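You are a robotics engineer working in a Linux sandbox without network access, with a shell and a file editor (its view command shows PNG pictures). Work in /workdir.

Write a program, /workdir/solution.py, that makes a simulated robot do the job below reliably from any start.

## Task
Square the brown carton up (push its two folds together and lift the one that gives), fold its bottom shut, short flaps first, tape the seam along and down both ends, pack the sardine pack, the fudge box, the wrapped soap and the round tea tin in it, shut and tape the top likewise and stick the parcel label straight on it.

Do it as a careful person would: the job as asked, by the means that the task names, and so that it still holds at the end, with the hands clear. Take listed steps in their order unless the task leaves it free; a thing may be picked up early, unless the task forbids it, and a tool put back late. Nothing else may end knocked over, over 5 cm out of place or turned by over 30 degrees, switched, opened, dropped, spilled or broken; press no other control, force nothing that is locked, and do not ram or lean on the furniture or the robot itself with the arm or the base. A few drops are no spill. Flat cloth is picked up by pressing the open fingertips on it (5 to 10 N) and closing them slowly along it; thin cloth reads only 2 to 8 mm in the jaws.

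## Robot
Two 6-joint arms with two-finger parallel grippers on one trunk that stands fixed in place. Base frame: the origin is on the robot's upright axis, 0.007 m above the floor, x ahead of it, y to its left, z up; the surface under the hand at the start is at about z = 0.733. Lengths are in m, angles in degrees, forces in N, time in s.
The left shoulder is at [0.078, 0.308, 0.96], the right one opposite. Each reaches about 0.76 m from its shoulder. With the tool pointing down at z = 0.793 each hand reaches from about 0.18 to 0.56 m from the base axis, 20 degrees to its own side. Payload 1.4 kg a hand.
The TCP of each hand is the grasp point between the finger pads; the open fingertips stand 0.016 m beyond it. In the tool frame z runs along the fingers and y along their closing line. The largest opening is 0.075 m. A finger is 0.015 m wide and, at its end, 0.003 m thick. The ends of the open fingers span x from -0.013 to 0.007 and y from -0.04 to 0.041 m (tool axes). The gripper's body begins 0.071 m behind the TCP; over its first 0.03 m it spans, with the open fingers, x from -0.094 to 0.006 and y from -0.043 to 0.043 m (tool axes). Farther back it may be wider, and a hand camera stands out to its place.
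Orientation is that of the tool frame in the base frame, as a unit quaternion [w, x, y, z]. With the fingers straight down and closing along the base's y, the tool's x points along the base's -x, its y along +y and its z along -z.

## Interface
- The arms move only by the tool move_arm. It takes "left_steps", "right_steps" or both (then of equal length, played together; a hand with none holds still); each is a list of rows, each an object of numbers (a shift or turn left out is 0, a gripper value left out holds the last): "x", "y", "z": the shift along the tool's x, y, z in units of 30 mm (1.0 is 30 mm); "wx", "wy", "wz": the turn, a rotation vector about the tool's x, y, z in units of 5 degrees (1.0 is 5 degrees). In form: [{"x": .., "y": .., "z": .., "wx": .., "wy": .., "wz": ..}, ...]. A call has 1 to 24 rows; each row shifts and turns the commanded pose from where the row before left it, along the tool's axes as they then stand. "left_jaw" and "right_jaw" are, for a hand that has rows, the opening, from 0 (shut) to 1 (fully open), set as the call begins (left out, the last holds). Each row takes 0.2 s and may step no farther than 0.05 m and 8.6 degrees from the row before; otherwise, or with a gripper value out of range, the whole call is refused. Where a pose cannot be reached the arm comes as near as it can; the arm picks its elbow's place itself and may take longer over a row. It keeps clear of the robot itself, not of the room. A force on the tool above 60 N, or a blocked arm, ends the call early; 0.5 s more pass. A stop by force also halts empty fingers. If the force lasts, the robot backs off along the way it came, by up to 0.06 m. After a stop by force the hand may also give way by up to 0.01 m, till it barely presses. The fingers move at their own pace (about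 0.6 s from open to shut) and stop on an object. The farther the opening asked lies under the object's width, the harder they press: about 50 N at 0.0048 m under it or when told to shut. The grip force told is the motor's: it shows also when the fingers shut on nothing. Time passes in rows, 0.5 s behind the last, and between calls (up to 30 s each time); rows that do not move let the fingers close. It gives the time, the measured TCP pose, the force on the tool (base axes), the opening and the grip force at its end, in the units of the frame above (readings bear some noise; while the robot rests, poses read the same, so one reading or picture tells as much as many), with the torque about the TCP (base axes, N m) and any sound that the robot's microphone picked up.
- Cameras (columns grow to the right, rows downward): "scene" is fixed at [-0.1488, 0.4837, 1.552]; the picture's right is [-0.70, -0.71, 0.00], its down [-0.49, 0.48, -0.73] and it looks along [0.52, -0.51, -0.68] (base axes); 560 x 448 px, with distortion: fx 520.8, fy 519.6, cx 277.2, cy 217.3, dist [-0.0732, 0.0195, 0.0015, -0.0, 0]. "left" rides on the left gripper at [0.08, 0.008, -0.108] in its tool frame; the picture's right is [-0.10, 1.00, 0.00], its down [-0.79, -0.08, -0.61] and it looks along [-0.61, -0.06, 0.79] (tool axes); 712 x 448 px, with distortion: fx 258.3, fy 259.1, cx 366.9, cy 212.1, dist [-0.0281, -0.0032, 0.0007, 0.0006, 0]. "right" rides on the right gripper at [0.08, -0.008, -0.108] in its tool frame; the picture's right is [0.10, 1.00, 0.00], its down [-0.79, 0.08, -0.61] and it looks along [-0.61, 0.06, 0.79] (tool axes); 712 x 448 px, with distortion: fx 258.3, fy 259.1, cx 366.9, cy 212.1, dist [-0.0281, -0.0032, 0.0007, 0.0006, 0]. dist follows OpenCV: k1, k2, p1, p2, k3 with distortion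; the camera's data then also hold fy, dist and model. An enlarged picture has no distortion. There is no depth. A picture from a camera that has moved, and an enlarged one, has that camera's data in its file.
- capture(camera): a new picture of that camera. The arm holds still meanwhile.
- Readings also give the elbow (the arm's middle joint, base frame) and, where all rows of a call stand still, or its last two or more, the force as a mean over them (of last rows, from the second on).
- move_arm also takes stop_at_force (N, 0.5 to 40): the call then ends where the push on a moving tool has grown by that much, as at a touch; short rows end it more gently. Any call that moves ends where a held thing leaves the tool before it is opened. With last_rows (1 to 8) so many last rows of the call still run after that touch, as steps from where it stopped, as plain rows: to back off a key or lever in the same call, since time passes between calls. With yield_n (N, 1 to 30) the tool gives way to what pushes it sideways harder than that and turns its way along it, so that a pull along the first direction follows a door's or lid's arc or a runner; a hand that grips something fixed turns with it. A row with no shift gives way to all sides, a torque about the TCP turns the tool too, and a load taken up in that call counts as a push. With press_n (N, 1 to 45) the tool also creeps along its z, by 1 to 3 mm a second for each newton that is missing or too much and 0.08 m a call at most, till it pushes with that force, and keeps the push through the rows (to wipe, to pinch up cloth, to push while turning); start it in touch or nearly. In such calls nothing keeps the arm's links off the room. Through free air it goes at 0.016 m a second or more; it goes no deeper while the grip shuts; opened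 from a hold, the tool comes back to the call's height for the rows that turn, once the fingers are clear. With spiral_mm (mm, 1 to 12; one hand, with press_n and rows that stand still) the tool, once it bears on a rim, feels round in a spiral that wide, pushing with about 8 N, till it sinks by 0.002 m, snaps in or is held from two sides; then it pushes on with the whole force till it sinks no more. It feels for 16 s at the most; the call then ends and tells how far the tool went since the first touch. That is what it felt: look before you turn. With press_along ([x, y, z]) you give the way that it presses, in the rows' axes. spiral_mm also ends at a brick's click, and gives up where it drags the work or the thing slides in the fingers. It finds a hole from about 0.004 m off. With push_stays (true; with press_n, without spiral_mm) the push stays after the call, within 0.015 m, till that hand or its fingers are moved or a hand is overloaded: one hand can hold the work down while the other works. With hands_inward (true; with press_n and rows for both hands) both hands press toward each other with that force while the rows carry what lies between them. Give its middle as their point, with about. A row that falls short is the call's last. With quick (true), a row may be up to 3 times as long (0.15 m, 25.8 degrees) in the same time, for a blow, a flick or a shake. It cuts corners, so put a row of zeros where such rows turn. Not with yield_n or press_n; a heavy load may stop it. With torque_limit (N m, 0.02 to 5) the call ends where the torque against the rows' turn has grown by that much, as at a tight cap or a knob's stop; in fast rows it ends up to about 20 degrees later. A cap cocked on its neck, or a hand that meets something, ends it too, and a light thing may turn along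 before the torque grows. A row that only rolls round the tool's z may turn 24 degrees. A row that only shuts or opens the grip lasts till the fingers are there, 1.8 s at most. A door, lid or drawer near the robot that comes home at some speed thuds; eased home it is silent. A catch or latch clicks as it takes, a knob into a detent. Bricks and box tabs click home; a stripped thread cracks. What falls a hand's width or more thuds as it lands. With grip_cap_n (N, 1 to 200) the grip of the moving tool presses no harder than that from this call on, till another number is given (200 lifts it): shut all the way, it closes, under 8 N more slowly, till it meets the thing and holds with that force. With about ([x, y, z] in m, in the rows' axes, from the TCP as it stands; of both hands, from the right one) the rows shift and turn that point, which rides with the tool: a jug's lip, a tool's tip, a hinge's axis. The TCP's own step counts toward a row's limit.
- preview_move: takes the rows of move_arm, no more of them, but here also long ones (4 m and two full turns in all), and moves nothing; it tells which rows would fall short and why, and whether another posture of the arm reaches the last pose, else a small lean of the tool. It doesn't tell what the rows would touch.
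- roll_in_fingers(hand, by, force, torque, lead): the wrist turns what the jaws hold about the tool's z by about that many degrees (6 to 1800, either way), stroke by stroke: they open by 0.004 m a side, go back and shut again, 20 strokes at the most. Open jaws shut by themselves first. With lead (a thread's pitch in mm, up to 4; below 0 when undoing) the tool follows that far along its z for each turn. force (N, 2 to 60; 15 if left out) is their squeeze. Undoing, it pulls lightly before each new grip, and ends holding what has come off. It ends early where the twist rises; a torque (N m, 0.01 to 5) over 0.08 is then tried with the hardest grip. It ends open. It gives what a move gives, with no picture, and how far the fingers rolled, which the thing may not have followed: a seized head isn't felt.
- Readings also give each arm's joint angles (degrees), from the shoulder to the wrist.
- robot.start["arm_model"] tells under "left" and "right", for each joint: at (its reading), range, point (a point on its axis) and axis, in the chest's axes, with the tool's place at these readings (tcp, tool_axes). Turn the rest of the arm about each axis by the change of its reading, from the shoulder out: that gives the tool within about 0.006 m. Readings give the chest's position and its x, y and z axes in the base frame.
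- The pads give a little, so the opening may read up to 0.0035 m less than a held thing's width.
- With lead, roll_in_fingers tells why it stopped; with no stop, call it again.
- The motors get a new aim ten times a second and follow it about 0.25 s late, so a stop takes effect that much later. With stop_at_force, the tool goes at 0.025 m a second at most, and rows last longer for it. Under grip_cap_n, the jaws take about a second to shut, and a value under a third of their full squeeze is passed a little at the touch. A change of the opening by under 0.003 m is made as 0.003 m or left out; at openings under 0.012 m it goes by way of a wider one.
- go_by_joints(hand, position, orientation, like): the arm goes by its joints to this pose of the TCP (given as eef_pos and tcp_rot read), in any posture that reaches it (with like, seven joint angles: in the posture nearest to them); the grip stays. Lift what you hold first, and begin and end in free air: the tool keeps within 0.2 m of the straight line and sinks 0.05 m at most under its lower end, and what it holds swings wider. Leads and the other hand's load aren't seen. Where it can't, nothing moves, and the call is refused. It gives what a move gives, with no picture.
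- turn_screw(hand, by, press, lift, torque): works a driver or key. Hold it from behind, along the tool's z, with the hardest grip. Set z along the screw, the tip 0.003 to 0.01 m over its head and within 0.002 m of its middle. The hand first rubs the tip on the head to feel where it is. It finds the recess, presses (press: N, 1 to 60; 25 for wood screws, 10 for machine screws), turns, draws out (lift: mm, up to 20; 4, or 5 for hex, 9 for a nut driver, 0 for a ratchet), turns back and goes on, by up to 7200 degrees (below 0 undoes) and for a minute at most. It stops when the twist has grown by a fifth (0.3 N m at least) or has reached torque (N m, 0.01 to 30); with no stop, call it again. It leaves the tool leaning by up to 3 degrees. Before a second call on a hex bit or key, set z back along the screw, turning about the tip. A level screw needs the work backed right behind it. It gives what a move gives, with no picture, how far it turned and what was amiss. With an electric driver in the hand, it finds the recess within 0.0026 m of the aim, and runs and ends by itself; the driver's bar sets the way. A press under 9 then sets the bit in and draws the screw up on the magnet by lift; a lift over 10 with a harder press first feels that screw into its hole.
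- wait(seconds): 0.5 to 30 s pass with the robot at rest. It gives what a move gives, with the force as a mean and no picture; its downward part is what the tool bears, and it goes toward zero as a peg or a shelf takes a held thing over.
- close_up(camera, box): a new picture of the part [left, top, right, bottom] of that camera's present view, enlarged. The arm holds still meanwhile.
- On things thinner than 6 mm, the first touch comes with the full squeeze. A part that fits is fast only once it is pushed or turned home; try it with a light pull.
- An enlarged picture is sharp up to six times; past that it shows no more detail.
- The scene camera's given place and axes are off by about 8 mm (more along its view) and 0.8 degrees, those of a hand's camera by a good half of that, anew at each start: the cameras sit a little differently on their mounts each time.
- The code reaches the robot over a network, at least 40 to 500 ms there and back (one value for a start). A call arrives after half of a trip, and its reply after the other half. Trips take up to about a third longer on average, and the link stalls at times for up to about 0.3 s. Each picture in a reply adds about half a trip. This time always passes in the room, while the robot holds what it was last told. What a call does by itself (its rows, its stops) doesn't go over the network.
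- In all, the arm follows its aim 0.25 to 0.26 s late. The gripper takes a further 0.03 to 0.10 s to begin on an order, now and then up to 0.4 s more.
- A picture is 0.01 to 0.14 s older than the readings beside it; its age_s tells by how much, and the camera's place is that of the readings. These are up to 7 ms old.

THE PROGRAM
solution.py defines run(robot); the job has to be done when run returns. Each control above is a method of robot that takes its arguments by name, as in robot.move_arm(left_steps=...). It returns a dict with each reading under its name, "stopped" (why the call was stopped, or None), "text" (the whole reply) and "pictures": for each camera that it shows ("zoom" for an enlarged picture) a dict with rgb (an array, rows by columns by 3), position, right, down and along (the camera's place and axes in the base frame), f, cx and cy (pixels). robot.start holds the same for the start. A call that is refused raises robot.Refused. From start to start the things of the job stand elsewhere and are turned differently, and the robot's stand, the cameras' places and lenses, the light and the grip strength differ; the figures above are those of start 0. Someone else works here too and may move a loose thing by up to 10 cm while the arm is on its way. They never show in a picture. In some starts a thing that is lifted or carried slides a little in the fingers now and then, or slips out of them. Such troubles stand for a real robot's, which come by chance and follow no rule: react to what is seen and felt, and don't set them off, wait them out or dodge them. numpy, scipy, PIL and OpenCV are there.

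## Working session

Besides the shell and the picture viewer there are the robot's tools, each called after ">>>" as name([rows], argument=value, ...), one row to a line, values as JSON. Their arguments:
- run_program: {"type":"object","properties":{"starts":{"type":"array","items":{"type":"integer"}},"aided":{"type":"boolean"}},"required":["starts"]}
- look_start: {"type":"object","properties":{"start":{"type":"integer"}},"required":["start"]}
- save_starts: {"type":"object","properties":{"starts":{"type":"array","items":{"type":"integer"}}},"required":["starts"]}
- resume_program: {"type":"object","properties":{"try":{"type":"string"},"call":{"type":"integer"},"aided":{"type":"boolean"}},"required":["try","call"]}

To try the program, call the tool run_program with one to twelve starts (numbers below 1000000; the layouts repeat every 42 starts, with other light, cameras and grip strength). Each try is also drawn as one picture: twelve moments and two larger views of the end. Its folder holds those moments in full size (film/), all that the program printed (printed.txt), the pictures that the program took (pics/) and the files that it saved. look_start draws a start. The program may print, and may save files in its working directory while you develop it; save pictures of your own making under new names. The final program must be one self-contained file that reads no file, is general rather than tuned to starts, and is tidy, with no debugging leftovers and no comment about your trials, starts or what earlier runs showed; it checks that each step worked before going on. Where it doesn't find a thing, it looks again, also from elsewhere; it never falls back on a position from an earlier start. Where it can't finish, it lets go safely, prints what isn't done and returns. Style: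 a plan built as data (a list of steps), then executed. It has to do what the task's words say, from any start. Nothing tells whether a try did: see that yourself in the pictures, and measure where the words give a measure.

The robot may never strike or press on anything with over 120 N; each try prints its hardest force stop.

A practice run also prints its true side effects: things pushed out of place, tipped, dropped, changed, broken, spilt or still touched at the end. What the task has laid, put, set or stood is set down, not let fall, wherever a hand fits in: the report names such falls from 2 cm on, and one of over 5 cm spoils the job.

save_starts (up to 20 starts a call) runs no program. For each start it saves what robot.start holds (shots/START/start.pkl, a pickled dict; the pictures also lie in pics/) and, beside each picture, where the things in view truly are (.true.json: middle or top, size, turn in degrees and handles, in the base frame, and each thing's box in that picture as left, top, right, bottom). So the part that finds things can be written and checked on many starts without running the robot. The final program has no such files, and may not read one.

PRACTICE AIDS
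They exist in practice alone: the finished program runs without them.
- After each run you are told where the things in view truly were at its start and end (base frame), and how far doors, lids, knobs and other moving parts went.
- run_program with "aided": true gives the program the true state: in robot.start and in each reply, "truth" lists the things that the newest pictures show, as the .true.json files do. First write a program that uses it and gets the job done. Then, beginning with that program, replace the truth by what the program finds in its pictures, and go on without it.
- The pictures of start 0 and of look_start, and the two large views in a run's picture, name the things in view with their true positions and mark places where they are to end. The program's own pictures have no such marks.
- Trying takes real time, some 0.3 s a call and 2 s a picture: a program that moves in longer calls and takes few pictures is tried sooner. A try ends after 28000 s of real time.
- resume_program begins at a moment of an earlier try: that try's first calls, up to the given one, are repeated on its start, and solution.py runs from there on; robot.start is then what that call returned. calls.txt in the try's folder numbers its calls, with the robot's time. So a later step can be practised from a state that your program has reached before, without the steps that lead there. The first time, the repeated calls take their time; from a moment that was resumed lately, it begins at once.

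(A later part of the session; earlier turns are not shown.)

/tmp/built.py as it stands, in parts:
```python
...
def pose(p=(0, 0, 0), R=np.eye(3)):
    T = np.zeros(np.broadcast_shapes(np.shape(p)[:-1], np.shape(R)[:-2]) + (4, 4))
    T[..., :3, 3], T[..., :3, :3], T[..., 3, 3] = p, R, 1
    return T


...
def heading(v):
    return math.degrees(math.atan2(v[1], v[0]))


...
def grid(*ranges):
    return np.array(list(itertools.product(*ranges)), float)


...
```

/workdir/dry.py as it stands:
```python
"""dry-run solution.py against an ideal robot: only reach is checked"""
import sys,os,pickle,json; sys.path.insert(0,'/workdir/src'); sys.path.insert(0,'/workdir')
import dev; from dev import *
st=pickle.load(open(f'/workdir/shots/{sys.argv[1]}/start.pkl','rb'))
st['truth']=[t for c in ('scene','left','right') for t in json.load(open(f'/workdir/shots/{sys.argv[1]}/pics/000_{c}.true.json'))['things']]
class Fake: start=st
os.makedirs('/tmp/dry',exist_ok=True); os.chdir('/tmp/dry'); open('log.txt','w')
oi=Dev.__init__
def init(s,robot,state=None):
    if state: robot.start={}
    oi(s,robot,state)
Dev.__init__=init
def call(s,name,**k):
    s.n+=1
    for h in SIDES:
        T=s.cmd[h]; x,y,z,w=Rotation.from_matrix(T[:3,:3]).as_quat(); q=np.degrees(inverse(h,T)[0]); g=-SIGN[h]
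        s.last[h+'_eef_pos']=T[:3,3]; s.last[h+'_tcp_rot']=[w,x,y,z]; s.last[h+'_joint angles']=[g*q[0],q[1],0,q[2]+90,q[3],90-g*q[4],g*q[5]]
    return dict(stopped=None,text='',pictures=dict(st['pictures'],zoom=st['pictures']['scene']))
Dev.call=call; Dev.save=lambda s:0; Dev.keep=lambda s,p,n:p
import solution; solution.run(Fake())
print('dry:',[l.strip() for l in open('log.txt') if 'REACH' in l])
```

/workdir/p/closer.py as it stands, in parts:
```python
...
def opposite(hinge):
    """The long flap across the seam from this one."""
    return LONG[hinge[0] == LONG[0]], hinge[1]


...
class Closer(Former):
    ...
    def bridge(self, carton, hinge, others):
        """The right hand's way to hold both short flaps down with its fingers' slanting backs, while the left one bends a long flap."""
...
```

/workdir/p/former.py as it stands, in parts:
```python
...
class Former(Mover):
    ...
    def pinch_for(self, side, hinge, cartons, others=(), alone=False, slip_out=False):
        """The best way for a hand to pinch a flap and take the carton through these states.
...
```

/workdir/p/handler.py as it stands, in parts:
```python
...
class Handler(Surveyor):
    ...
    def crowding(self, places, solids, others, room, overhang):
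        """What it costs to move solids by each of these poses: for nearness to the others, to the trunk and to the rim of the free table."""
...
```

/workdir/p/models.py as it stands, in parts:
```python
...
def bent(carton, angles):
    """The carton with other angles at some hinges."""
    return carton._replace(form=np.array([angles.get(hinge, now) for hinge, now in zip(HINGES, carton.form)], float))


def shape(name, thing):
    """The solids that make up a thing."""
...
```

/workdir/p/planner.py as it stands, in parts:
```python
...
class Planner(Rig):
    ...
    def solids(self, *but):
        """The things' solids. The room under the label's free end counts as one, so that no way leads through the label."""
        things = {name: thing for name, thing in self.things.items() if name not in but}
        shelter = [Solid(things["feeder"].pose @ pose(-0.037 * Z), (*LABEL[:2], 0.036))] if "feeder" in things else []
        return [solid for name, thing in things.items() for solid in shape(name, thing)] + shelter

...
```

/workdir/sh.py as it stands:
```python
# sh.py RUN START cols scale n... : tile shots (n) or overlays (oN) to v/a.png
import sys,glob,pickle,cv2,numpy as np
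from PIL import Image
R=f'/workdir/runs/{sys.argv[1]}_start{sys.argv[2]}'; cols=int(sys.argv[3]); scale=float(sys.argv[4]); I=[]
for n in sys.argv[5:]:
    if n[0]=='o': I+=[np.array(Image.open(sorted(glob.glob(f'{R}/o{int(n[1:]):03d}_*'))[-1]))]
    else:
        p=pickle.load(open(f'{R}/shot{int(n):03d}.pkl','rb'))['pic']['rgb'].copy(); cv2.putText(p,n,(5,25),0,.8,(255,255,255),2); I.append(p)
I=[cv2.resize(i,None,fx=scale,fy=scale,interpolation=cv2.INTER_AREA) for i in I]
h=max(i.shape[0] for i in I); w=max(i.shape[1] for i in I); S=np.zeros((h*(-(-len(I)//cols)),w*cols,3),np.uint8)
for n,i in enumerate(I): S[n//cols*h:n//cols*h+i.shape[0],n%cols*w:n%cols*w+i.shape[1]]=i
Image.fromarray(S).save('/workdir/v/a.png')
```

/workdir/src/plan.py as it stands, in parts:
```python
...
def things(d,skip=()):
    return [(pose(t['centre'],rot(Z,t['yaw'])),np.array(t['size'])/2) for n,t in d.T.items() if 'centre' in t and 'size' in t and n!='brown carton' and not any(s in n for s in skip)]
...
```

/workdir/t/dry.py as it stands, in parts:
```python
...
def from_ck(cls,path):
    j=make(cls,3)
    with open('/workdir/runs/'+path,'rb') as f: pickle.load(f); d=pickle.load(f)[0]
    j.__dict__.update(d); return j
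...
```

```bash
cd /workdir; cat p/closer.py
```

```text
from former import *

# ---------------------------------------------------------------- folding the flaps shut

# What it usually takes at a fingertip to fold a flap, and the most that is tried.
SHORT_FORCES, LONG_FORCES = (3.5, 9), (6.5, 14)

# A long flap keeps the short ones down when it is half shut. Two that are no more than ajar can be pressed shut with one open hand.
HALF_SHUT, AJAR = 50, 40

# The middle of the fingers' slanting backs, in the tool frame.
BACKS = np.array([-0.048, 0, -0.0235])


def spring_back(most):
    """The angle at which a flap comes to rest after it was folded this far."""
    return 0.66 * (most - 12)


def opposite(hinge):
    """The long flap across the seam from this one."""
    return LONG[hinge[0] == LONG[0]], hinge[1]


def seam_frame(carton):
    """A level frame in the middle of the upper end's shut face, with x along the seam towards the robot's left."""
    along = unit(carton.pose[:3, 0] * [1, 1, 0])
    middle = np.mean([carton_plates(carton)[wall].pose[:3, 3] for wall in WALLS], 0) + (HEIGHT + CARD) / 2 * Z
    return pose(middle, axes(Z, along * np.sign(along @ [-0.5, 0.87, 0])))


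def touching(plate, points, turns):
    """Tool poses with the shut tips at points on a plate, backed off till the hand just touches it; and by how far."""
    balls, poses = np.vstack(hand_parts(0)), tip_at(apply(plate.pose, points), turns)
    local = carry(inv(plate.pose) @ poses, balls)
    over = (np.abs(local[..., 0]) < plate.half[0] + 0.004) & (np.abs(local[..., 2]) < plate.half[2] + 0.006)
    back = np.where(over, plate.half[1] + balls[:, 3] - local[..., 1], 0).max(-1)
    return pose(back[..., None] * plate.pose[:3, 1]) @ poses, back


class Closer(Former):
    """Folds an end of the carton shut."""

    def stroke(self, side, hinge, cartons, turns, spots, prefer, others, swept=()):
        """The best way for a hand to come to a flap and push it through the carton's states, while the other arm takes these postures.

        Of the turns, one is picked for the stroke's second half, and then another to begin with."""
        plates = [carton_plates(carton) for carton in cartons]
        flaps, solids, count = [P.pop(hinge) for P in plates], self.solids("carton"), len(cartons)
        plates[-1].update(enumerate(swept))

        def stages_for(numbers, runs, spots):
            poses, backs = zip(*[touching(flaps[n], spots, R) for n, R in zip(numbers, runs)])
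            stages = [Stage(P, 0, solids, list(plates[n].values()), other=others[n]) for n, P in zip(numbers, poses)]
            return stages, (np.array(backs) ** 2).mean(0) / 0.015 ** 2

        stages, cost = stages_for(range(count // 2 + 1, count), [turns] * count, spots)
        best = self.choose(side, stages, prefer + cost).index
        swing = logm(turns[best].T @ turns)
        near = np.flatnonzero((np.linalg.norm(swing, axis=1) < 1) & (spots == spots[best]).all(1))
        shares = np.clip(1.2 - 1.2 * np.arange(count) / (count // 2 + 1), 0, 1)
        stages, cost = stages_for(range(count), [turns[best] @ expm(share * swing[near]) for share in shares], spots[best])
        outward = flaps[0].pose[:3, 1]
        coming = [Stage(pose(0.03 * outward + 0.05 * Z) @ stages[0].poses, 0, solids + shape("carton", cartons[0]), other=others[0]),
                  stages[0]._replace(poses=pose(0.015 * outward) @ stages[0].poses)]
        return self.choose(side, coming + stages, 0.5 * (prefer[near] + prefer[best]) + cost + (swing[near] ** 2).sum(1))

    def short_strokes(self, carton, end, most):
        """The hands push the short flaps towards each other at their middles, which leaves the carton square and in place."""
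        along, plates = seam_frame(carton)[:3, 0], carton_plates(carton)
        hinges = [(wall, end) for wall in sorted(SHORT, key=lambda wall: -plates[wall].pose[:3, 3] @ along)]
        cartons = [bent(carton, dict(zip(hinges, pair))) for pair in np.linspace([angle(carton, hinge) for hinge in hinges], most, 9)]
        choices, others, spots = [], [None] * 9, np.tile((0.06 - FLAP / 2) * Z, (len(ANY_TURN), 1))
        for side, hinge in zip(SIDES, hinges):
            choices.append(self.stroke(side, hinge, cartons, ANY_TURN, spots, np.zeros(len(spots)), others))
            others = self.arms[side].inverse(choices[-1].poses[2:])[0]
        return hinges, cartons, choices

    def bridge(self, carton, hinge, others):
        """The right hand's way to hold both short flaps down with its fingers' slanting backs, while the left one bends a long flap."""
        S = seam_frame(carton)
        aside = -carton_plates(carton)[hinge[0]].pose[:3, 1]
        lean, twist, off = grid(range(-12, 13, 4), range(-20, 21, 4), (0.014, 0.02, 0.026, 0.032, 0.038)).T
        turns = S[:3, :3] @ rot(Z, 180 + twist) @ rot(X, lean) @ rot(Y, 225)
        down = pose(S[:3, 3] + off[:, None] * aside - 0.001 * Z - turns @ BACKS, turns)
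        held = carton_plates(bent(carton, {hinge: HALF_SHUT}))
        stages = [Stage(P, 0, self.solids("carton"), [held[wall, hinge[1]] for wall in LONG], other=q) for q in others for P in (pose(0.1 * Z) @ down, down)]
        return self.choose("right", stages, (twist / 30) ** 2 + (lean / 25) ** 2)

    def long_bend(self, carton, hinge, waiting=None):
        """How the left hand bends a long flap in its jaws, which doesn't shove the carton as a push would; and the carton then.

        The right hand holds the short flaps down, unless it is waiting in the given posture on the other long flap."""
        carton = bent(carton, {(wall, hinge[1]): 90 for wall in SHORT})
        cartons = [bent(carton, {hinge: a}) for a in (*np.linspace(angle(carton, hinge), HALF_SHUT, 3), HALF_SHUT + 21)]
        if flap_angles(carton, LONG, hinge[1]).max() > 20:
            pinch = self.pinch_for("left", hinge, cartons, [waiting] * 5, slip_out=True)
            return ([], carton) if angle(carton, hinge) > np.interp(pinch.cost, (FAIR, 1.7 * FAIR, DOABLE), (HALF_SHUT + 15, HALF_SHUT - 3, AJAR)) else ([pinch], cartons[-1])
        waiting = self.arms["right"].inverse(self.bridge(carton, hinge, [None]).poses[1])[0]
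        pinch = self.pinch_for("left", hinge, cartons, [waiting] * 4, slip_out=True)
        return [pinch, self.bridge(carton, hinge, self.arms["left"].inverse(pinch.poses[[1, 3]])[0])], cartons[-1]

    def long_stroke(self, carton, hinge, other=None):
        """The right tip's way to shut a bent long flap, leaving room for the other one to follow; and the carton's states."""
        cartons, along = [bent(carton, {hinge: a}) for a in np.linspace(angle(carton, hinge), 91, 3)], seam_frame(carton)[:3, 0]
        turns, off = np.tile(ANY_TURN, (3, 1, 1)), np.repeat([0.01, -0.015, -0.04], len(ANY_TURN))
        spots = np.outer(off * np.sign(carton_plates(carton)[hinge].pose[:3, 0] @ along), X) + (0.064 - FLAP / 2) * Z
        prefer, facing = 8 * np.maximum(0, 0.4 - turns[:, :, 2] @ along) ** 2 + ((off + 0.02) / 0.05) ** 2, opposite(hinge)
        swept = [carton_plates(bent(carton, {facing: a}))[facing] for a in (35, 55, 75) if a > angle(carton, facing)]
        return self.stroke("right", hinge, cartons, turns, spots, prefer, [other, None, None], swept), cartons

    def long_cost(self, carton, hinges):
        """What it costs to fold the long flaps in this order. One that is bent already should come first.

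        Else the far one should: folded last, it catches on the left hand, which drags the carton along."""
        drags = carton_plates(carton)[hinges[0][0]].pose[0, 1] < 0
        cost, waiting = max(0, angle(carton, hinges[1]) - angle(carton, hinges[0]) - 5) / 2 + 4 * drags, None
        for hinge in hinges:
            choices, carton = self.long_bend(carton, hinge, waiting)
            stroke, (*_, carton) = self.long_stroke(carton, hinge)
            cost, waiting = cost + sum(choice.cost for choice in choices + [stroke]), self.arms["right"].inverse(stroke.poses[-1])[0]
        return cost

    def push_flaps(self, hinges, cartons, ways):
        """Take the hands along their ways, a pose for each state of the carton, and push as hard as their flaps need.

        Short flaps wedge between the long ones if the carton isn't quite square; they square it when the push is taken off."""
        hinges, short = dict(zip(ways, hinges)), hinges[0][0] in SHORT
        force, most = SHORT_FORCES if short else LONG_FORCES
        for n, carton in enumerate(cartons[1:], 1):
            inward = {side: -carton_plates(carton)[hinge].pose[:3, 1] for side, hinge in hinges.items()}
            for _ in range(5):
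                self.creep({side: way[n] for side, way in ways.items()}, 0.005, 2, 6, inward, speed=0.06, push={side: force * inward[side] for side in ways})
                behind = np.mean([self.lag(side) @ inward[side] for side in ways])
                log("     push", n, force, [(mm(self.lag(k)), self.effort(k).round()) for k in ways])  #D
                force = np.clip(force + 200 * behind, 2, most)
                if short and behind > 0.004:
                    self.ease(*ways)
                if behind < (0.003 if carton is cartons[-1] else 0.008):
                    rest = {hinge: max(spring_back(angle(carton, hinge)), angle(self.carton, hinge)) for hinge in hinges.values()}
                    self.things["carton"] = bent(self.carton, rest)
                    break
            if n % 2 == (len(cartons) - 1) % 2:  #D
                self.shoot("scene", corners(shape("carton", carton)))  #D
                peek("truth", ([round(angle(carton, h)) for h in hinges.values()]))  #D
            if behind > 0.015:
                self.move({side: way[n::-1] for side, way in ways.items()})
                raise Failed("a flap does not give")

    def bend(self, hinge, most, rest):
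        """Take a flap in the jaws, bend it to an angle, and let it go at the one that it springs back to."""
        carton = self.carton
        cartons = [bent(carton, {hinge: a}) for a in (*np.interp((0, 0.44, 0.74, 1), (0, 1), (angle(carton, hinge), most)), rest)]
        choice = cheapest(self.pinch_for(side, hinge, cartons) for side in SIDES)
        side = choice.side
        log("   bend", hinge, most, why(choice))  #D
        self.make_way(choice)
        self.pinch(carton, [choice])
        self.move({side: choice.poses[2]}, 0.07, push={side: -0.4 * Z})
        log("     bending", mm(self.lag(side)), self.effort(side).round(), mm(self.opening(side)))  #D
        if np.linalg.norm(self.lag(side)) > 0.03:
            self.move({side: choice.poses[1]}, 0.07)
            raise Failed("a flap is jammed")
        self.creep({side: choice.poses[3:5]}, 0.003, 2, 4, speed=0.07, push={side: -Z})
        self.wait(2)
        self.shoot("scene")  #D
        peek("truth", (mm(self.lag(side)), self.effort(side).round()))  #D
        self.move({side: choice.poses[5]}, 0.07)
        self.things["carton"] = cartons[-1]
        self.let_go([choice])
        self.watch()

    def spread(self, walls, end, most):
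        """Bend those of these flaps back that lean into the carton by more than so much."""
        for hinge in [(wall, end) for wall in walls] * 2:
            if angle(self.carton, hinge) > most:
                self.bend(hinge, -min(50, 22 + angle(self.carton, hinge)), -4)

    def crease_short(self, attempt, end):
        """Bend the short flaps in between the long ones, held in the jaws: a push on them would shove or flatten the carton."""
        bends = flap_angles(self.watch(), SHORT, end)
        if bends.min() < 22:
            self.spread(LONG, end, 5 if attempt else 8)
            if bends.max() < 15 and end == "bottom" and abs(angle(self.carton, "corner") - 90) > 7:
                self.square(attempt)
        for wall in SHORT:
            if angle(self.carton, (wall, end)) < 24:
                self.bend((wall, end), 57, 33)
        if flap_angles(self.carton, SHORT, end).min() < 22:
            raise Failed("a short flap did not stay bent")

    def fold_short(self, attempt, end):
        """Fold the short flaps in, and on beyond shut, so that they spring back as little as may be."""
        carton = self.watch()
        if flap_angles(carton, SHORT, end).min() < 62:
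            hinges, cartons, choices = self.short_strokes(carton, end, 132 if end == "bottom" else 116)
            log("   short", why(*choices))  #D
            self.come_to(choices)
            self.check_still(carton)
            self.move({c.side: c.poses[1] for c in choices})
            self.creep({c.side: c.poses[2] for c in choices}, 0.003, 2, 4, speed=0.06)
            self.push_flaps(hinges, cartons, {c.side: c.poses[2:] for c in choices})
            self.wait(2)
            back = [n for n, c in enumerate(cartons, 2) if angle(c, hinges[0]) > 90][::-1]
            self.move({c.side: [*c.poses[back], self.drawn_back(c.side, c.poses[back[-1]], 0.11)] for c in choices})
            self.step_back()
            if flap_angles(self.watch(), SHORT, end).min() < 60 - 3 * attempt:
                raise Failed("the short flaps sprang back too far")

    def let_rise(self, hinge):
        """Take the right tip off a long flap, along the way on which that springs back."""
        rise = np.array([(0.002, 0.017), (0.009, 0.033), (0.02, 0.05)]) @ [carton_plates(self.carton)[hinge[0]].pose[:3, 1], Z]
        self.bias["right"] = np.zeros(6)
        self.move({"right": self.hand("right")}, rest=1)
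        hand, swings = self.hand("right"), np.array([0, 0.04, 0.08])
        outward = np.outer(swings, unit(np.cross(hand[:3, 3] - SHOULDER["right"], Z)))
        stages = [Stage(tip_at(apply(hand, TIP) + up, expm(n * outward) @ hand[:3, :3]), 0, ()) for n, up in enumerate(rise, 1)]
        self.move({"right": self.choose("right", stages, 40 * swings, 0).poses}, 0.06)
        self.things["carton"] = bent(self.carton, {hinge: spring_back(90)})
        self.move({"right": self.drawn_back("right", self.hand("right"), 0.04)})

    def shut_long(self, hinge, held):
        """Fold a long flap, and leave the right tip on it. That tip may be holding the other one down at first."""
        carton = self.carton
        choices, after = self.long_bend(carton, hinge, held and self.joints("right"))
        log("   long", hinge, why(*choices))  #D
        if choices:
            pinch = choices[0]
            if choices[-1].cost > DOABLE + 2:
                raise Failed("the hands lack room at the long flaps")
            if not held:
                self.make_way(pinch)
            self.pinch(carton, [pinch])
            for bridge in choices[1:]:
                self.come_to([bridge], most=np.inf)
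                self.creep({"right": bridge.poses[1]}, 0.003, 3, 5, speed=0.07, push={"right": -2 * Z})
                self.creep({"left": pinch.poses[2:4]}, 0.004, 2, 5, speed=0.05, push={"left": -5 * Z})
                self.move({"right": bridge.poses[0]})
            self.creep({"left": pinch.poses[2 * len(choices):5]}, 0.004, 2, 5, speed=0.05, push={"left": -5 * Z})
            self.shoot("scene", corners(shape("carton", carton)))  #D
            peek("truth", ("bent", mm(self.opening("left")), mm(self.lag("left")), self.effort("left").round()))  #D
            self.things["carton"] = after
        try:
            if held:
                self.let_rise(held)
            if angle(self.watch(free=()), hinge) < angle(after, hinge) - 14:
                raise Failed("a long flap did not bend")
            self.things["carton"] = bent(self.carton, {opposite(hinge): min(angle(c, opposite(hinge)) for c in (carton, self.carton))})
            stroke, cartons = self.long_stroke(self.carton, hinge, self.joints("left"))
            self.come_to([stroke])
        except Failed:
            # A bent flap clings to the jaws, which would drag the carton along as they leave.
            if choices:
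                self.move({"left": pinch.poses[3:1:-1]}, 0.05)
                self.things["carton"] = bent(self.carton, {hinge: AJAR})
            raise
        self.move({"right": stroke.poses[1]})
        self.creep({"right": stroke.poses[2]}, 0.003, 2, 4, speed=0.06)
        if choices:
            self.move({"right": stroke.poses[2]}, rest=1, push={"right": -7 * Z})
            self.release("left", LOOSE)
            self.move({"left": self.hand("left") @ inv(pinch.poses[-2]) @ pinch.poses[-1]})
        self.push_flaps([hinge], cartons, {"right": stroke.poses[2:]})
        self.move({"right": stroke.poses[-1]}, rest=4, push={"right": -9 * Z})
        self.things["carton"] = cartons[-1]._replace(pose=self.watch(cartons[-1], free=()).pose)

    def fold_long(self, attempt, end):
        """Fold the long flaps over the short ones."""
        carton = self.watch()
        if flap_angles(carton, LONG, end).min() < AJAR - min(attempt, 3):
            first, second = min(([(wall, end) for wall in walls] for walls in (LONG, LONG[::-1])), key=lambda hinges: self.long_cost(carton, hinges))
            self.shut_long(first, None)
            self.shut_long(second, first)
            self.let_rise(second)
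            self.step_back()
            if flap_angles(self.watch(), LONG, end).min() < AJAR:
                raise Failed("the long flaps sprang back too far")
```

```bash
cd /workdir; python3 sh.py 133 234 2 1.3 o1103 1103 2>&1 | tail -3; grep -n "STEP\|FAIL\|shift" runs/133_start234/log.txt | cut -c1-230
```

```text
11:46 STEP 1 calibrate | sim 81 wall 166 cpu 27
13:49 STEP 2 clear_fold | sim 81 wall 188 cpu 29
124:281 STEP 3 lay_handy | sim 626 wall 939 cpu 238
157:378 STEP 4 open_up | sim 775 wall 1106 cpu 251
173:436 FAILED square the carton did not stay square (square:436)
177:458 STEP 4 open_up | sim 901 wall 1310 cpu 292
179:464 STEP 5 square | sim 901 wall 1320 cpu 295
191:511 STEP 6 crease_short | sim 990 wall 1404 cpu 310
193:517    shift 4.4 0 4.4
194:517 STEP 7 set_for_folding | sim 990 wall 1416 cpu 314
211:555 STEP 8 fold_short | sim 1043 wall 1470 cpu 323
230:637 STEP 9 fold_long | sim 1164 wall 1644 cpu 344
233:643    shift 15.1 1.07 15.1
234:643 STEP 10 set_for_taping | sim 1164 wall 1660 cpu 349
311:785 STEP 11 tape | sim 1348 wall 1930 cpu 360
319:803 STEP 12 return_gun | sim 1372 wall 1965 cpu 364
331:843 FAILED turn_over the carton did not land on its bottom (turn_over:121)
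345:901 STEP 13 turn_over | sim 1510 wall 2138 cpu 395
368:960 STEP 14 pack | sim 1598 wall 2236 cpu 405
388:1007 STEP 15 pack | sim 1653 wall 2313 cpu 412
409:1056 STEP 16 pack | sim 1710 wall 2381 cpu 420
431:1103 STEP 17 pack | sim 1764 wall 2443 cpu 427
433:1109    shift 12.9 0 12.9
434:1109 STEP 18 set_for_folding | sim 1764 wall 2452 cpu 430
446:1156 STEP 19 crease_short | sim 1831 wall 2538 cpu 442
464:1193 STEP 20 fold_short | sim 1873 wall 2590 cpu 449
467:1199 FAILED fold_long the left hand lacks reach or room (fold_long:266 shut_long:228 pinch:321 come_to:182)
471:1219    shift 12.5 0 12.5
472:1219 STEP 18 set_for_folding | sim 1895 wall 2637 cpu 466
474:1225 STEP 19 crease_short | sim 1895 wall 2647 cpu 469
476:1231 STEP 20 fold_short | sim 1895 wall 2656 cpu 472
479:1237 FAILED fold_long the left hand lacks reach or room (fold_long:266 shut_long:228 pinch:321 come_to:182)
483:1257    shift 12.5 0 12.5
484:1257 STEP 18 set_for_folding | sim 1938 wall 2701 cpu 486
486:1263 STEP 19 crease_short | sim 1938 wall 2710 cpu 489
488:1269 STEP 20 fold_short | sim 1938 wall 2718 cpu 491
491:1275 FAILED fold_long the left hand lacks reach or room (fold_long:266 shut_long:228 pinch:321 come_to:182)
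495:1295    shift 12.8 0 12.8
496:1295 STEP 18 set_for_folding | sim 1978 wall 2757 cpu 505
498:1301 STEP 19 crease_short | sim 1978 wall 2764 cpu 507
500:1307 STEP 20 fold_short | sim 1978 wall 2771 cpu 509
503:1314 FAILED fold_long the left hand lacks reach or room (fold_long:266 shut_long:228 pinch:321 come_to:182)
507:1334    shift 12.7 0 12.7
508:1334 STEP 18 set_for_folding | sim 2019 wall 2809 cpu 522
510:1340 STEP 19 crease_short | sim 2019 wall 2816 cpu 525
512:1346 STEP 20 fold_short | sim 2019 wall 2823 cpu 527
515:1353 FAILED fold_long the left hand lacks reach or room (fold_long:266 shut_long:228 pinch:321 come_to:182)
519:1373    shift 12.6 0 12.6
520:1373 STEP 18 set_for_folding | sim 2060 wall 2865 cpu 543
522:1379 STEP 19 crease_short | sim 2060 wall 2872 cpu 545
524:1385 STEP 20 fold_short | sim 2060 wall 2880 cpu 548
527:1392 FAILED fold_long the left hand lacks reach or room (fold_long:266 shut_long:228 pinch:321 come_to:182)
```

View /workdir/v/a.png

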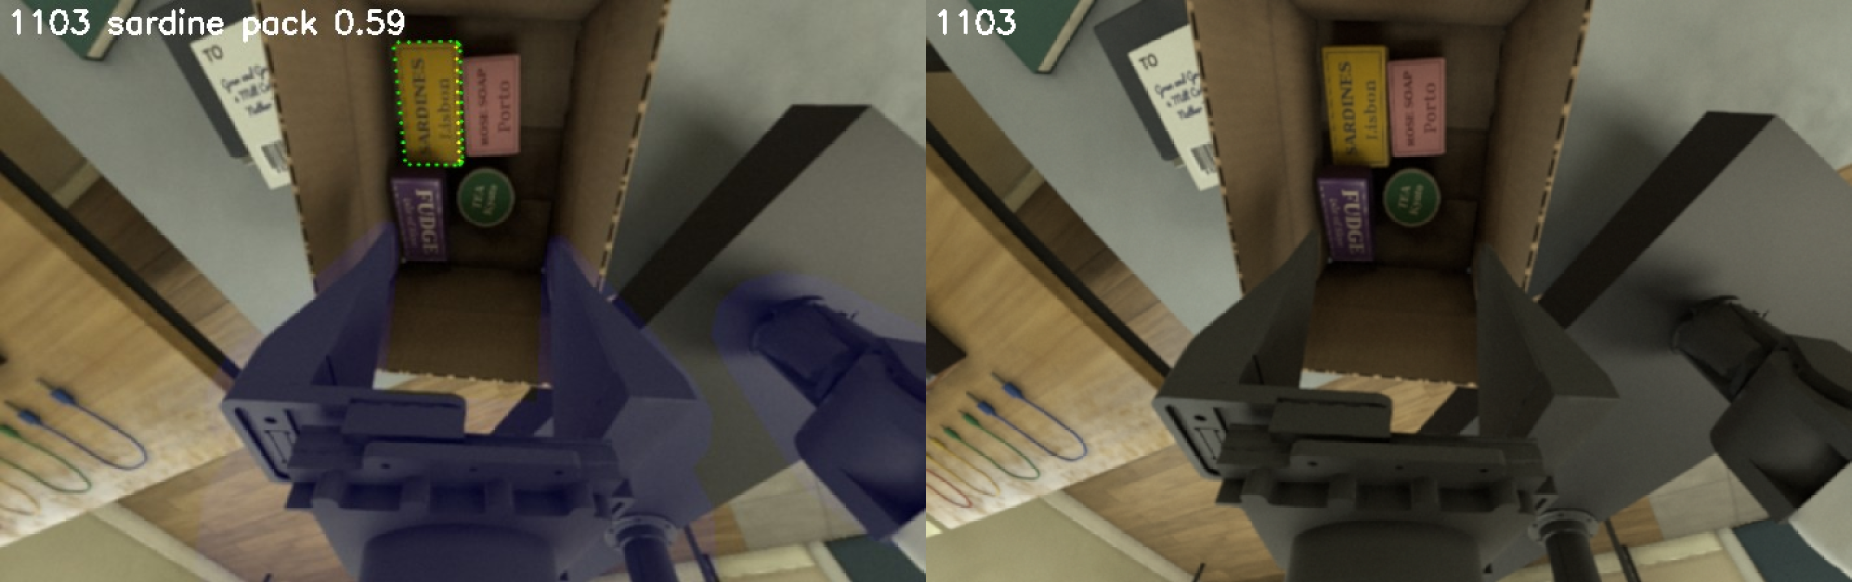

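```bash
cd /workdir; sed -n 464,470p runs/133_start234/log.txt | cut -c1-400; cat p/handler.py; cat p/job.py
```

```text
1193 STEP 20 fold_short | sim 1873 wall 2590 cpu 449
1199   seen carton 0.77/0.77 406 [342 -254 52] yaw 120 roll 0 pitch 0 c 89 top [67 1 67 -1] bot [90 90 90 91] ERR [-3 -1 -1] -0.7 [-1 -1 -0 -0 -1 0 0 1 1]
1199    long (front top) ((left 10.7 margin 27 lack [0 0 0 0.7 1 1.6] q [-54 16 18 -4 -6 2]) (right 2.8 margin 13 lack [0 0.7 0 0.7] q [-12 17 21 74 41 48]))
1199 FAILED fold_long the left hand lacks reach or room (fold_long:266 shut_long:228 pinch:321 come_to:182)
1202     at failure TRUE [345 -253 53] yaw 121 roll 0 pitch 0 c 90 top [68 1 68 -0] bot [90 90 90 90]
1213   seen carton 0.82/0.82 379 [343 -253 53] yaw 120 roll 0 pitch 0 c 89 top [68 0 67 -0] bot [90 90 90 91] ERR [-2 -1 0] -0.8 [-0 -0 -1 -0 -0 0 0 1 1]
1219   seen carton 0.81/0.81 378 [343 -253 53] yaw 120 roll 0 pitch 0 c 89 top [68 0 67 -0] bot [90 90 90 91] ERR [-2 -1 0] -0.7 [-0 -0 -1 -0 -0 0 0 1 1]
from survey import *

# ---------------------------------------------------------------- keeping track of the things, picking and placing

FAIR, DOABLE = 3.0, 9.0
GUN_WEIGHT = 5.0


def ground(T, table):
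    """The level frame on the table under a pose, with x along its heading."""
    return pose([*T[:2, 3], table], rot(Z, heading(T[:3, 0])))


def lying(carton):
    return bool(abs(carton.pose[2, 2]) < 0.7)


def resting(carton, table):
    """The carton, let down or raised till it touches the table."""
    return carton._replace(pose=pose((table - corners(shape("carton", carton))[:, 2].min()) * Z) @ carton.pose)


def astray(name, one, other):
    """How far a thing in one state sticks out of where it is in the other."""
    first, second = (shape(name, thing) for thing in (one, other))
    points = np.concatenate([corners([s]) if s.sides == 4 else apply(s.pose, np.r_[np.eye(3), -np.eye(3)] * s.half) for s in first])
    return np.min([distance(points, solid) for solid in second], 0).max()


def cheapest_of(first_costs, plan, most=120):
    """Make plans in the order of their first costs for as long as that may pay. Gives the least sum of costs and its plan."""
    best = np.inf, None
    for n in np.argsort(first_costs)[:most]:
        if first_costs[n] + 0.5 < best[0]:
            cost, made = plan(n)
            best = cheapest([best, (first_costs[n] + cost, made)])
    return best


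class Handler(Surveyor):
    """Keeps track of the things, which may be moved meanwhile, and of what the hands hold."""

    def __init__(self, robot):
        super().__init__(robot)
        self.shut, self.packed = set(), {}

    @property
    def carton(self):
        return self.things["carton"]

    def find_near(self, name, views):
        """The best sighting of a loose thing where it was, or else round about."""
        thing, blockers = self.things[name], self.blockers(name)
        seen = refit(name, views, thing, blockers, form=np.full(len(thing.form), 0.02))
        if seen.score < SURE:
            area = np.repeat(thing.pose[:2, 3], 2) + [-0.16, 0.16, -0.16, 0.16]
            ways = [way._replace(form=thing.form) for way in stances(name, self.table)]
            seen = max(seen, search(name, views, ways, area, blockers, lift=0.003, form=np.full(len(thing.form), 0.02)), key=lambda s: s.score + 0.08 * (s is seen))
        return seen

    def review(self):
        """Look over the bench, and note which of the loose things have been moved."""
        names = (self.things.keys() & self.home.keys()) - {"carton", "leaflet", *self.packed}
        views = self.look() if names else []
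        for name in names:
            seen = self.find_near(name, views)
            if seen.score > SURE and 0.012 < astray(name, seen.thing, self.things[name]) < 0.13:
                peek("seen", self, name, views, seen)  #D
                self.things[name] = seen.thing

    def hold(self, side, name, thing, grip):
        """From now on the thing, given in the tool's frame, rides with the hand."""
        self.things.pop(name, None)
        weight, middle = (GUN_WEIGHT, apply(thing.pose, GUN_MIDDLE)) if name == "tape gun" else (0.8 * (name in GOODS), TIP)
        self.load[side] = Load(balls_round(shape(name, thing), pose()), weight, middle, TIP, name, thing, grip)

    def check_held(self, side):
        """See that the hand still has its thing, and how that sits in the jaws by now."""
        load, hand = self.load[side], self.hand(side)
        if self.opening(side) < 0.012:
            raise Failed(f"the {load.name} slipped out of the jaws")

        def slid(v, frame=hand):
            return load.thing._replace(pose=frame @ nudge(v) @ load.thing.pose)

        views = self.look(around=corners(shape(load.name, slid(np.zeros(6)))))
        result = fit(views, lambda v: shape(load.name, slid(v)), np.zeros(6), [0.006, 0.002, 0.006, 0.02, 0.15, 0.02], self.blockers(load.name), 0.006)
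        peek("fit", load.name, views, result.eyes, shape(load.name, slid(result.values)), result.match)  #D
        log("   held", load.name, result.match, result.count, mm(result.values[:3]), np.degrees(result.values[3:]).round(), peek("held", load.name, slid(result.values)))  #D
        if result.match > 0.4:
            self.hold(side, load.name, slid(result.values, pose()), load.grip @ inv(nudge(result.values)))

    def unload(self, side):
        load = self.load[side]
        if load.name:
            self.things[load.name] = load.thing._replace(pose=self.hand(side) @ load.thing.pose)
        self.load[side] = Load()

    def release(self, side, opening):
        """Let go, and open wider if the jaws stick, or the thing has turned and is wedged in them."""
        self.unload(side)
        self.ease(side)
        for wider in (0, 0.007, 0.014):
            self.grip(side, opening + wider)
            log("   released", mm(self.opening(side)), self.reply[side + "_gripper_force"]) if wider or self.reply[side + "_gripper_force"] > 0.8 else None  #D
            if self.reply[side + "_gripper_force"] < 1.5 and self.opening(side) > min(opening, OPEN) - 0.0025:
                break

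    def make_way(self, choice, solids=()):
        """Take the other hand away if it is near where this one is to go, or where these solids will be."""
        other, Q = OTHER[choice.side], self.arms[choice.side].inverse(choice.poses)[0]
        passed = np.vstack([self.arms[choice.side].balls(Q, HAND_ENDS)[0].reshape(-1, 3), *[corners([solid]) for solid in solids]])
        if self.nearness(other, self.joints(other), passed) < 0.2:
            self.lookout(other, choice.poses[-1][:3, 3], 0.5, 0.42, passed)

    def fit_carton(self, views, guess, play):
        """Fit the carton, and try other angles for each flap that doesn't show clearly where it should."""
        options = dict(blockers=self.blockers("carton"), lift=0.002, tilt=1.0)
        seen = refit("carton", views, guess, form=play, **options)
        for n, hinge in enumerate(HINGES[1:], 1):
            if play[n] > 5 and seen.fit.proof[3 + n] < 28 and seen.score > SEEN:
                others = [refit("carton", views, bent(seen.thing, {hinge: a}), shift=0.003, twist=1, form=np.where(np.arange(9) == n, 15, 2),
                                spans=(20, 8, 4), **options) for a in range(0, 97, 24)]
                seen = max([seen] + others, key=lambda s: s.fit.proof.sum() + 7 * (s is seen))
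        return seen

    def watch(self, *guesses, free=SIDES):
        """Look at the carton, and take the best fit from these guesses of its state. The free hands may move to see more."""
        guesses = guesses or [self.carton]
        middle = guesses[0].pose[:3, 3]
        plays = [0.2 if end in self.shut else 4 * 2 ** (up * guesses[0].pose[2, 2]) for end, up in ENDS.items()]
        play = np.r_[1 if self.shut else 8, np.repeat(plays, 4)]
        for attempt in range(3):
            for side in free if attempt else ():
                self.lookout(side, middle, 0.3 + 0.12 * attempt, 0.3 - 0.1 * attempt)
            views = self.look(around=None if attempt else middle + 1.2 * (corners(shape("carton", guesses[0])) - middle))
            found = [self.fit_carton(views, guess, play) for guess in guesses]
            for guess in guesses if max(seen.score for seen in found) < 0.55 else ():
                way = guess._replace(pose=inv(ground(guess.pose, 0)) @ guess.pose)
                yaws = heading(guess.pose[:3, 0]) + np.arange(-80, 81, 10)
                for place in likely_places(views, shape("carton", way), np.repeat(middle[:2], 2) + [-0.2, 0.2, -0.2, 0.2], yaws, 3):
                    found.append(self.fit_carton(views, way._replace(pose=place @ way.pose), play))
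            seen = max(found, key=lambda s: s.score + 0.03 * (s is found[0]))
            peek("seen", self, "carton", views, seen)  #D
            if seen.score > 0.5 - 0.05 * attempt:
                self.things["carton"] = seen.thing
                return seen.thing
        raise Failed("the carton is not as it should be")

    def find_carton(self):
        """Find the carton, on whichever face it has come to rest and however far it is open."""
        stiff = flap_angles(self.carton, SHORT, "bottom").min() > 60
        ways = grid([90], (0, 90, 180, 270)) if stiff else grid((2, 25, 50, 75, 100), (90, 180))
        guesses = [bent(self.carton, {"corner": corner})._replace(pose=ground(self.carton.pose, 0) @ turn(X, roll)) for corner, roll in ways]
        return self.watch(*[resting(guess, self.table) for guess in [self.carton] + guesses])

    def check_still(self, carton, within=0.012):
        """With the hands about to touch it: see that the carton is where it was."""
        far, turned = gap(self.watch(carton, free=()).pose, carton.pose)
        if far > within or turned > 5:
            raise Failed("the carton was moved")

    def step_back(self, *sides):
        """Take hands to where they see the carton; first one that is far over on the other's side."""
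        middle = self.carton.pose[:3, 3]
        for side in sorted(sides or SIDES, key=lambda side: min(-0.1, SIGN[side] * (self.point(side) - middle)[1])):
            self.lookout(side, middle)

    def crowding(self, places, solids, others, room, overhang):
        """What it costs to move solids by each of these poses: for nearness to the others, to the trunk and to the rim of the free table."""
        balls = balls_round(solids, pose())
        centres = carry(places, balls)
        near = np.min([(distance(centres, solid) - balls[:, 3]).min(-1) for solid in others + TRUNK[:1]], 0)
        outward = unit(np.roll(self.free, -1, 0) - self.free)[:, ::-1] * [1, -1]
        beyond = (centres[..., :2] @ outward.T - (outward * self.free).sum(1)).max((-1, -2))
        return 6 * np.maximum(0, 1 - near / room) ** 2 + 20 * (near < 0) + 5 * (near < room / 4) + (np.maximum(0, beyond) / overhang) ** 2

    def come_to(self, choices, openings=(0.0, 0.0), most=DOABLE):
        """Take each hand through free air to the first pose of its choice, and settle it there."""
        for choice in choices:
            if choice.cost > most:
                raise Failed(f"the {choice.side} hand lacks reach or room")
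        for choice, opening in zip(choices, openings):
            self.go(choice.side, choice.poses[0], opening)
        self.creep({choice.side: choice.poses[0] for choice in choices}, tries=2)
from labeller import *

# ---------------------------------------------------------------- the plan

# A step also counts as failed if things lie so oddly that a reckoning has no answer.
MISHAPS = Failed, ArithmeticError, LookupError, TypeError, ValueError


class Job(Labeller):
    """Carries out the steps, and gets over mishaps."""

    def carefully(self, action, *arguments):
        """Do something that may fail without ending the job."""
        try:
            action(*arguments)
        except MISHAPS as failure:
            print(f"  And {failure}.")
            log("  AND" if isinstance(failure, Failed) else "CRASH", failure)  #D

    def set_down(self):
        """If the hands carry the carton, lower it onto the table."""
        carriers = [side for side in SIDES if self.load[side].weight and not self.load[side].name]
        if carriers:
            landed = resting(self.carton, self.table)
            down, self.things["carton"] = landed.pose @ inv(self.carton.pose), landed
            self.load.update({side: Load() for side in carriers})
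            self.move({side: down @ self.hand(side) for side in carriers}, 0.04, push=self.push)

    def draw_back(self, side):
        """Let go of all but what the hand is meant to carry, and raise it a little."""
        load = self.load[side] = self.load[side]._replace(point=TIP)
        if load.name in SQUEEZE and self.opening(side) < 0.012:
            fallen = stances(load.name, self.table)[0]._replace(form=load.thing.form)
            self.things[load.name] = fallen._replace(pose=ground(self.hand(side) @ load.thing.pose, 0) @ fallen.pose)
            self.load[side] = Load()
        self.ease(side)
        if not load.name and 0.001 < self.opening(side) < 0.07:
            self.grip(side, max(0.04, self.opening(side) + 0.015))
        self.move({side: self.drawn_back(side, self.hand(side), 0.05)}, 0.08)

    def recover(self):
        """After a mishap: free both hands, take them away, and see how the carton stands and where a fallen gun lies."""
        self.mishaps.append({side: self.arms[side].forward(self.aim[side]) for side in SIDES})
        self.carefully(self.wait, 2)
        fallen = self.load["right"].weight and self.load["right"].name in ("tape gun", None) and self.opening("right") < 0.012
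        self.carefully(self.set_down)
        for side in sorted(SIDES, key=lambda side: not self.load[side].name):
            self.carefully(self.draw_back, side)
        if self.home:
            for side in SIDES + SIDES[:1]:
                self.carefully(self.step_back, side)
            self.carefully(self.find_carton)
        if fallen:
            self.carefully(self.find_gun)

    def put_away(self, side):
        """Set down what the hand still holds."""
        load = self.load[side]
        if load.name == "tape gun":
            self.return_gun(0)
        elif load.name == "label":
            self.lay_label(0)
        elif load.name:
            self.check_held(side)
            load = self.load[side]
            good = load.thing._replace(pose=ground(self.hand(side), self.table) @ load.grip @ load.thing.pose)
            self.put(side, self.setting_down(load.name, good))
        self.step_back(side)

    def carry_out(self, plan):
        """Gives the steps that could not be done."""
        n, failures = 0, [0] * len(plan)
        n = peek("start") or 0  #D
        while n < len(plan) and max(failures) < TRIES:
            step = plan[n]
            try:
                self.review()
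                for side in SIDES:
                    if self.load[side].name in GOODS:
                        self.put_away(side)
                step.action(self, failures[n], *step.arguments)
                if failures[n]:
                    self.wariness, self.mishaps = 0.0, []
                n += 1
                if peek("checkpoint", self, n, step.action.__name__): return []  #D
            except MISHAPS as failure:
                print(f"Could not {step.what}: {failure}.")
                if peek("failed", self, n, step.action.__name__, failure): return []  #D
                failures[n] += 1
                self.recover()
                n -= step.back * (failures[n] < TRIES)
        for side in SIDES if self.home else ():
            self.carefully(self.put_away, side)
        return plan[n:]


# A step is passed over if its result holds already. When it fails, the work goes on so many steps further back.
Step = namedtuple("Step", "what action arguments back", defaults=((), 0))
TRIES = 6

PLAN = [
    Step("find the things", Job.calibrate),
    Step("lay the tape gun clear of the flat carton", Job.clear_fold),
    Step("lay the flat carton handy", Job.lay_handy),
    Step("open the carton and stand it up", Job.open_up, back=2),
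    Step("square the carton", Job.square, back=1),
    Step("crease the short bottom flaps", Job.crease_short, ["bottom"]),
    Step("set the carton handy for folding", Job.set_for_folding, ["bottom"], back=1),
    Step("fold the short bottom flaps", Job.fold_short, ["bottom"], back=2),
    Step("fold the long bottom flaps", Job.fold_long, ["bottom"], back=2),
    Step("set the carton handy for taping", Job.set_for_taping, ["bottom"], back=1),
    Step("tape the bottom", Job.tape, ["bottom"], back=1),
    Step("put the tape gun back", Job.return_gun),
    Step("turn the carton over", Job.turn_over),
    *[Step(f"pack the {name}", Job.pack, [name]) for name in GOODS],
    Step("set the carton handy for folding", Job.set_for_folding, ["top"]),
    Step("crease the short top flaps", Job.crease_short, ["top"], back=1),
    Step("fold the short top flaps", Job.fold_short, ["top"], back=2),
    Step("fold the long top flaps", Job.fold_long, ["top"], back=3),
    Step("set the carton handy for taping", Job.set_for_taping, ["top"], back=1),
    Step("tape the top", Job.tape, ["top"], back=1),
    Step("put the tape gun back", Job.return_gun),
    Step("take the label", Job.take_label),
    Step("lay the label on the carton", Job.lay_label, back=1),
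    Step("press the label down", Job.press_label),
]


def run(robot):
    left = Job(robot).carry_out(PLAN)
    print("Not done: " + "; ".join(step.what for step in left) + "." if left else "The parcel is packed, taped and labelled.")
```

```bash
cd /workdir/t; cat > s8.py <<'E'
from dry import *
from job import *
import time,trace_dev
j=from_ck(Job,'133_start234/ck1103.pkl'); c0=j.carton
for k,t in j.things.items(): print(k,mm(t.pose[:3,3]),round(heading(t.pose[:3,0])))
print(j.table, mm(j.free))
B=c0.pose
steps=grid(np.arange(.30,.50,.02),np.arange(-.44,.25,.03),range(60,161,10))
places=pose(steps*[1,1,0],rot(Z,steps[:,2]-heading(B[:3,0])))@pose(-B[:3,3]*[1,1,0])
cr=j.crowding(places,shape('carton',c0),j.solids('carton'),0.02,0.03)
ok=np.flatnonzero(cr<5); print(len(ok))
out=[]
for n in ok:
    carton=bent(c0._replace(pose=places[n]@c0.pose),{(w,'top'):90*(w in SHORT) for w in WALLS}); hinges=[(w,'top') for w in LONG]
    ch=[j.pinch_for("left", h, [carton, bent(carton, {h: HALF_SHUT + 21, opposite(h): 90})], slip_out=True).cost for h in hinges]
    if max(ch)<8: ch+=[j.bridge(carton,h,[None]).cost for h in hinges]
    out.append((max(ch),mm(steps[n,:2]),steps[n,2],round(cr[n],1),np.round(ch,1)))
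for o in sorted(out,key=lambda o:o[0])[:40]: print(*o[1:])
E
OPENBLAS_NUM_THREADS=1 python3 s8.py; ls ../runs/133_start234/ | head -30; ls ../runs/133_start234/film
```

```text
carton [ 350. -263.  786.] 117
leaflet [ 488. -626.  731.] -32
feeder [ 516. -228.  810.] -45
tape gun [ 190. -808.  769.] -13
0.7355564011909932 [[ 617. -245.]
 [ 417.  121.]
 [ 367.  134.]
 [ 215. -106.]
 [ -98. -700.]
 [-103. -721.]
 [  23. -766.]
 [ 127. -790.]
 [ 376. -806.]
 [ 602. -447.]]
575
[400. -50.] 110.0 1.2 [2.8 2.4 3.4 1.8]
[ 300. -230.] 80.0 0.0 [2.9 2.3 3.4 1.8]
[420.  40.] 120.0 4.5 [2.8 2.5 3.4 1.8]
[340. -80.] 110.0 2.8 [2.7 3.3 3.4 1.8]
[400.  40.] 120.0 4.5 [2.7 2.5 3.4 1.8]
[ 320. -230.] 80.0 0.0 [3.3 2.3 3.5 1.7]
[ 340. -140.] 100.0 2.9 [2.2 2.6 3.5 1.8]
[400.  10.] 110.0 2.5 [2.9 2.8 3.5 1.9]
[400. -50.] 120.0 0.3 [2.3 2.4 3.5 1.8]
[380. -50.] 110.0 1.4 [2.8 2.4 3.5 1.7]
[340. -80.] 120.0 2.8 [2.7 3.4 3.5 1.8]
[ 300. -230.] 90.0 0.0 [2.  2.8 3.5 1.8]
[ 320. -230.] 90.0 0.0 [2.2 2.  3.5 1.8]
[ 340. -230.] 90.0 0.6 [2.3 1.9 3.5 1.8]
[380. -50.] 120.0 1.2 [2.3 2.6 3.5 1.8]
[360. -50.] 120.0 2.7 [2.5 3.4 3.5 1.8]
[400.  40.] 130.0 3.9 [3.1 2.7 3.6 1.8]
[440. -20.] 120.0 2.0 [2.2 2.4 3.6 1.8]
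[360. -80.] 100.0 3.9 [2.8 2.4 3.6 1.9]
[420. -20.] 120.0 0.7 [2.5 2.4 3.6 1.8]
[460. -20.] 120.0 4.6 [2.2 2.4 3.6 1.8]
[ 300. -260.] 80.0 0.0 [2.9 2.2 3.6 1.8]
[360. -20.] 110.0 4.8 [2.8 2.5 3.6 1.8]
[ 340. -170.] 100.0 1.9 [1.9 2.5 3.6 1.8]
[380.  10.] 120.0 4.6 [3.  2.5 3.6 1.8]
[340. -50.] 120.0 4.9 [3.1 3.3 3.6 1.8]
[400. -20.] 120.0 1.1 [2.7 2.4 3.6 1.7]
[440. -20.] 110.0 3.5 [2.8 2.4 3.6 1.7]
[ 340. -290.] 80.0 3.0 [2.9 1.9 3.6 1.8]
[ 320. -260.] 80.0 0.0 [3.  2.  3.6 1.8]
[420. -50.] 120.0 3.0 [2.3 2.4 3.6 1.8]
[420.  10.] 110.0 3.1 [2.9 2.7 3.6 1.8]
[340. -80.] 100.0 2.4 [2.9 2.4 3.6 2.1]
[ 340. -140.] 90.0 0.6 [2.8 2.7 3.6 2.1]
[380.  10.] 110.0 4.6 [2.9 2.9 3.6 2. ]
[ 320. -140.] 90.0 0.7 [2.8 2.4 3.6 2.2]
[380. -20.] 120.0 2.6 [2.7 2.6 3.7 1.7]
[440.  10.] 120.0 3.6 [2.8 2.4 3.7 1.8]
[ 340. -260.] 80.0 1.3 [3.2 2.  3.7 1.7]
[360. -50.] 110.0 2.7 [3.  2.4 3.7 1.7]
calls.txt
ck0046.pkl
ck0049.pkl
ck0281.pkl
ck0378.pkl
ck0458.pkl
ck0464.pkl
ck0511.pkl
ck0517.pkl
ck0555.pkl
ck0637.pkl
ck0643.pkl
ck0785.pkl
ck0803.pkl
ck0901.pkl
ck0960.pkl
ck1007.pkl
ck1056.pkl
ck1103.pkl
ck1109.pkl
ck1156.pkl
ck1193.pkl
ck1219.pkl
ck1225.pkl
ck1231.pkl
ck1257.pkl
ck1263.pkl
ck1269.pkl
ck1295.pkl
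ck1301.pkl
00_0s.png
01_762s.png
02_1349s.png
03_1495s.png
04_1715s.png
05_1876s.png
06_1924s.png
07_1987s.png
08_2028s.png
09_2045s.png
10_2079s.png
11_2091s.png
```

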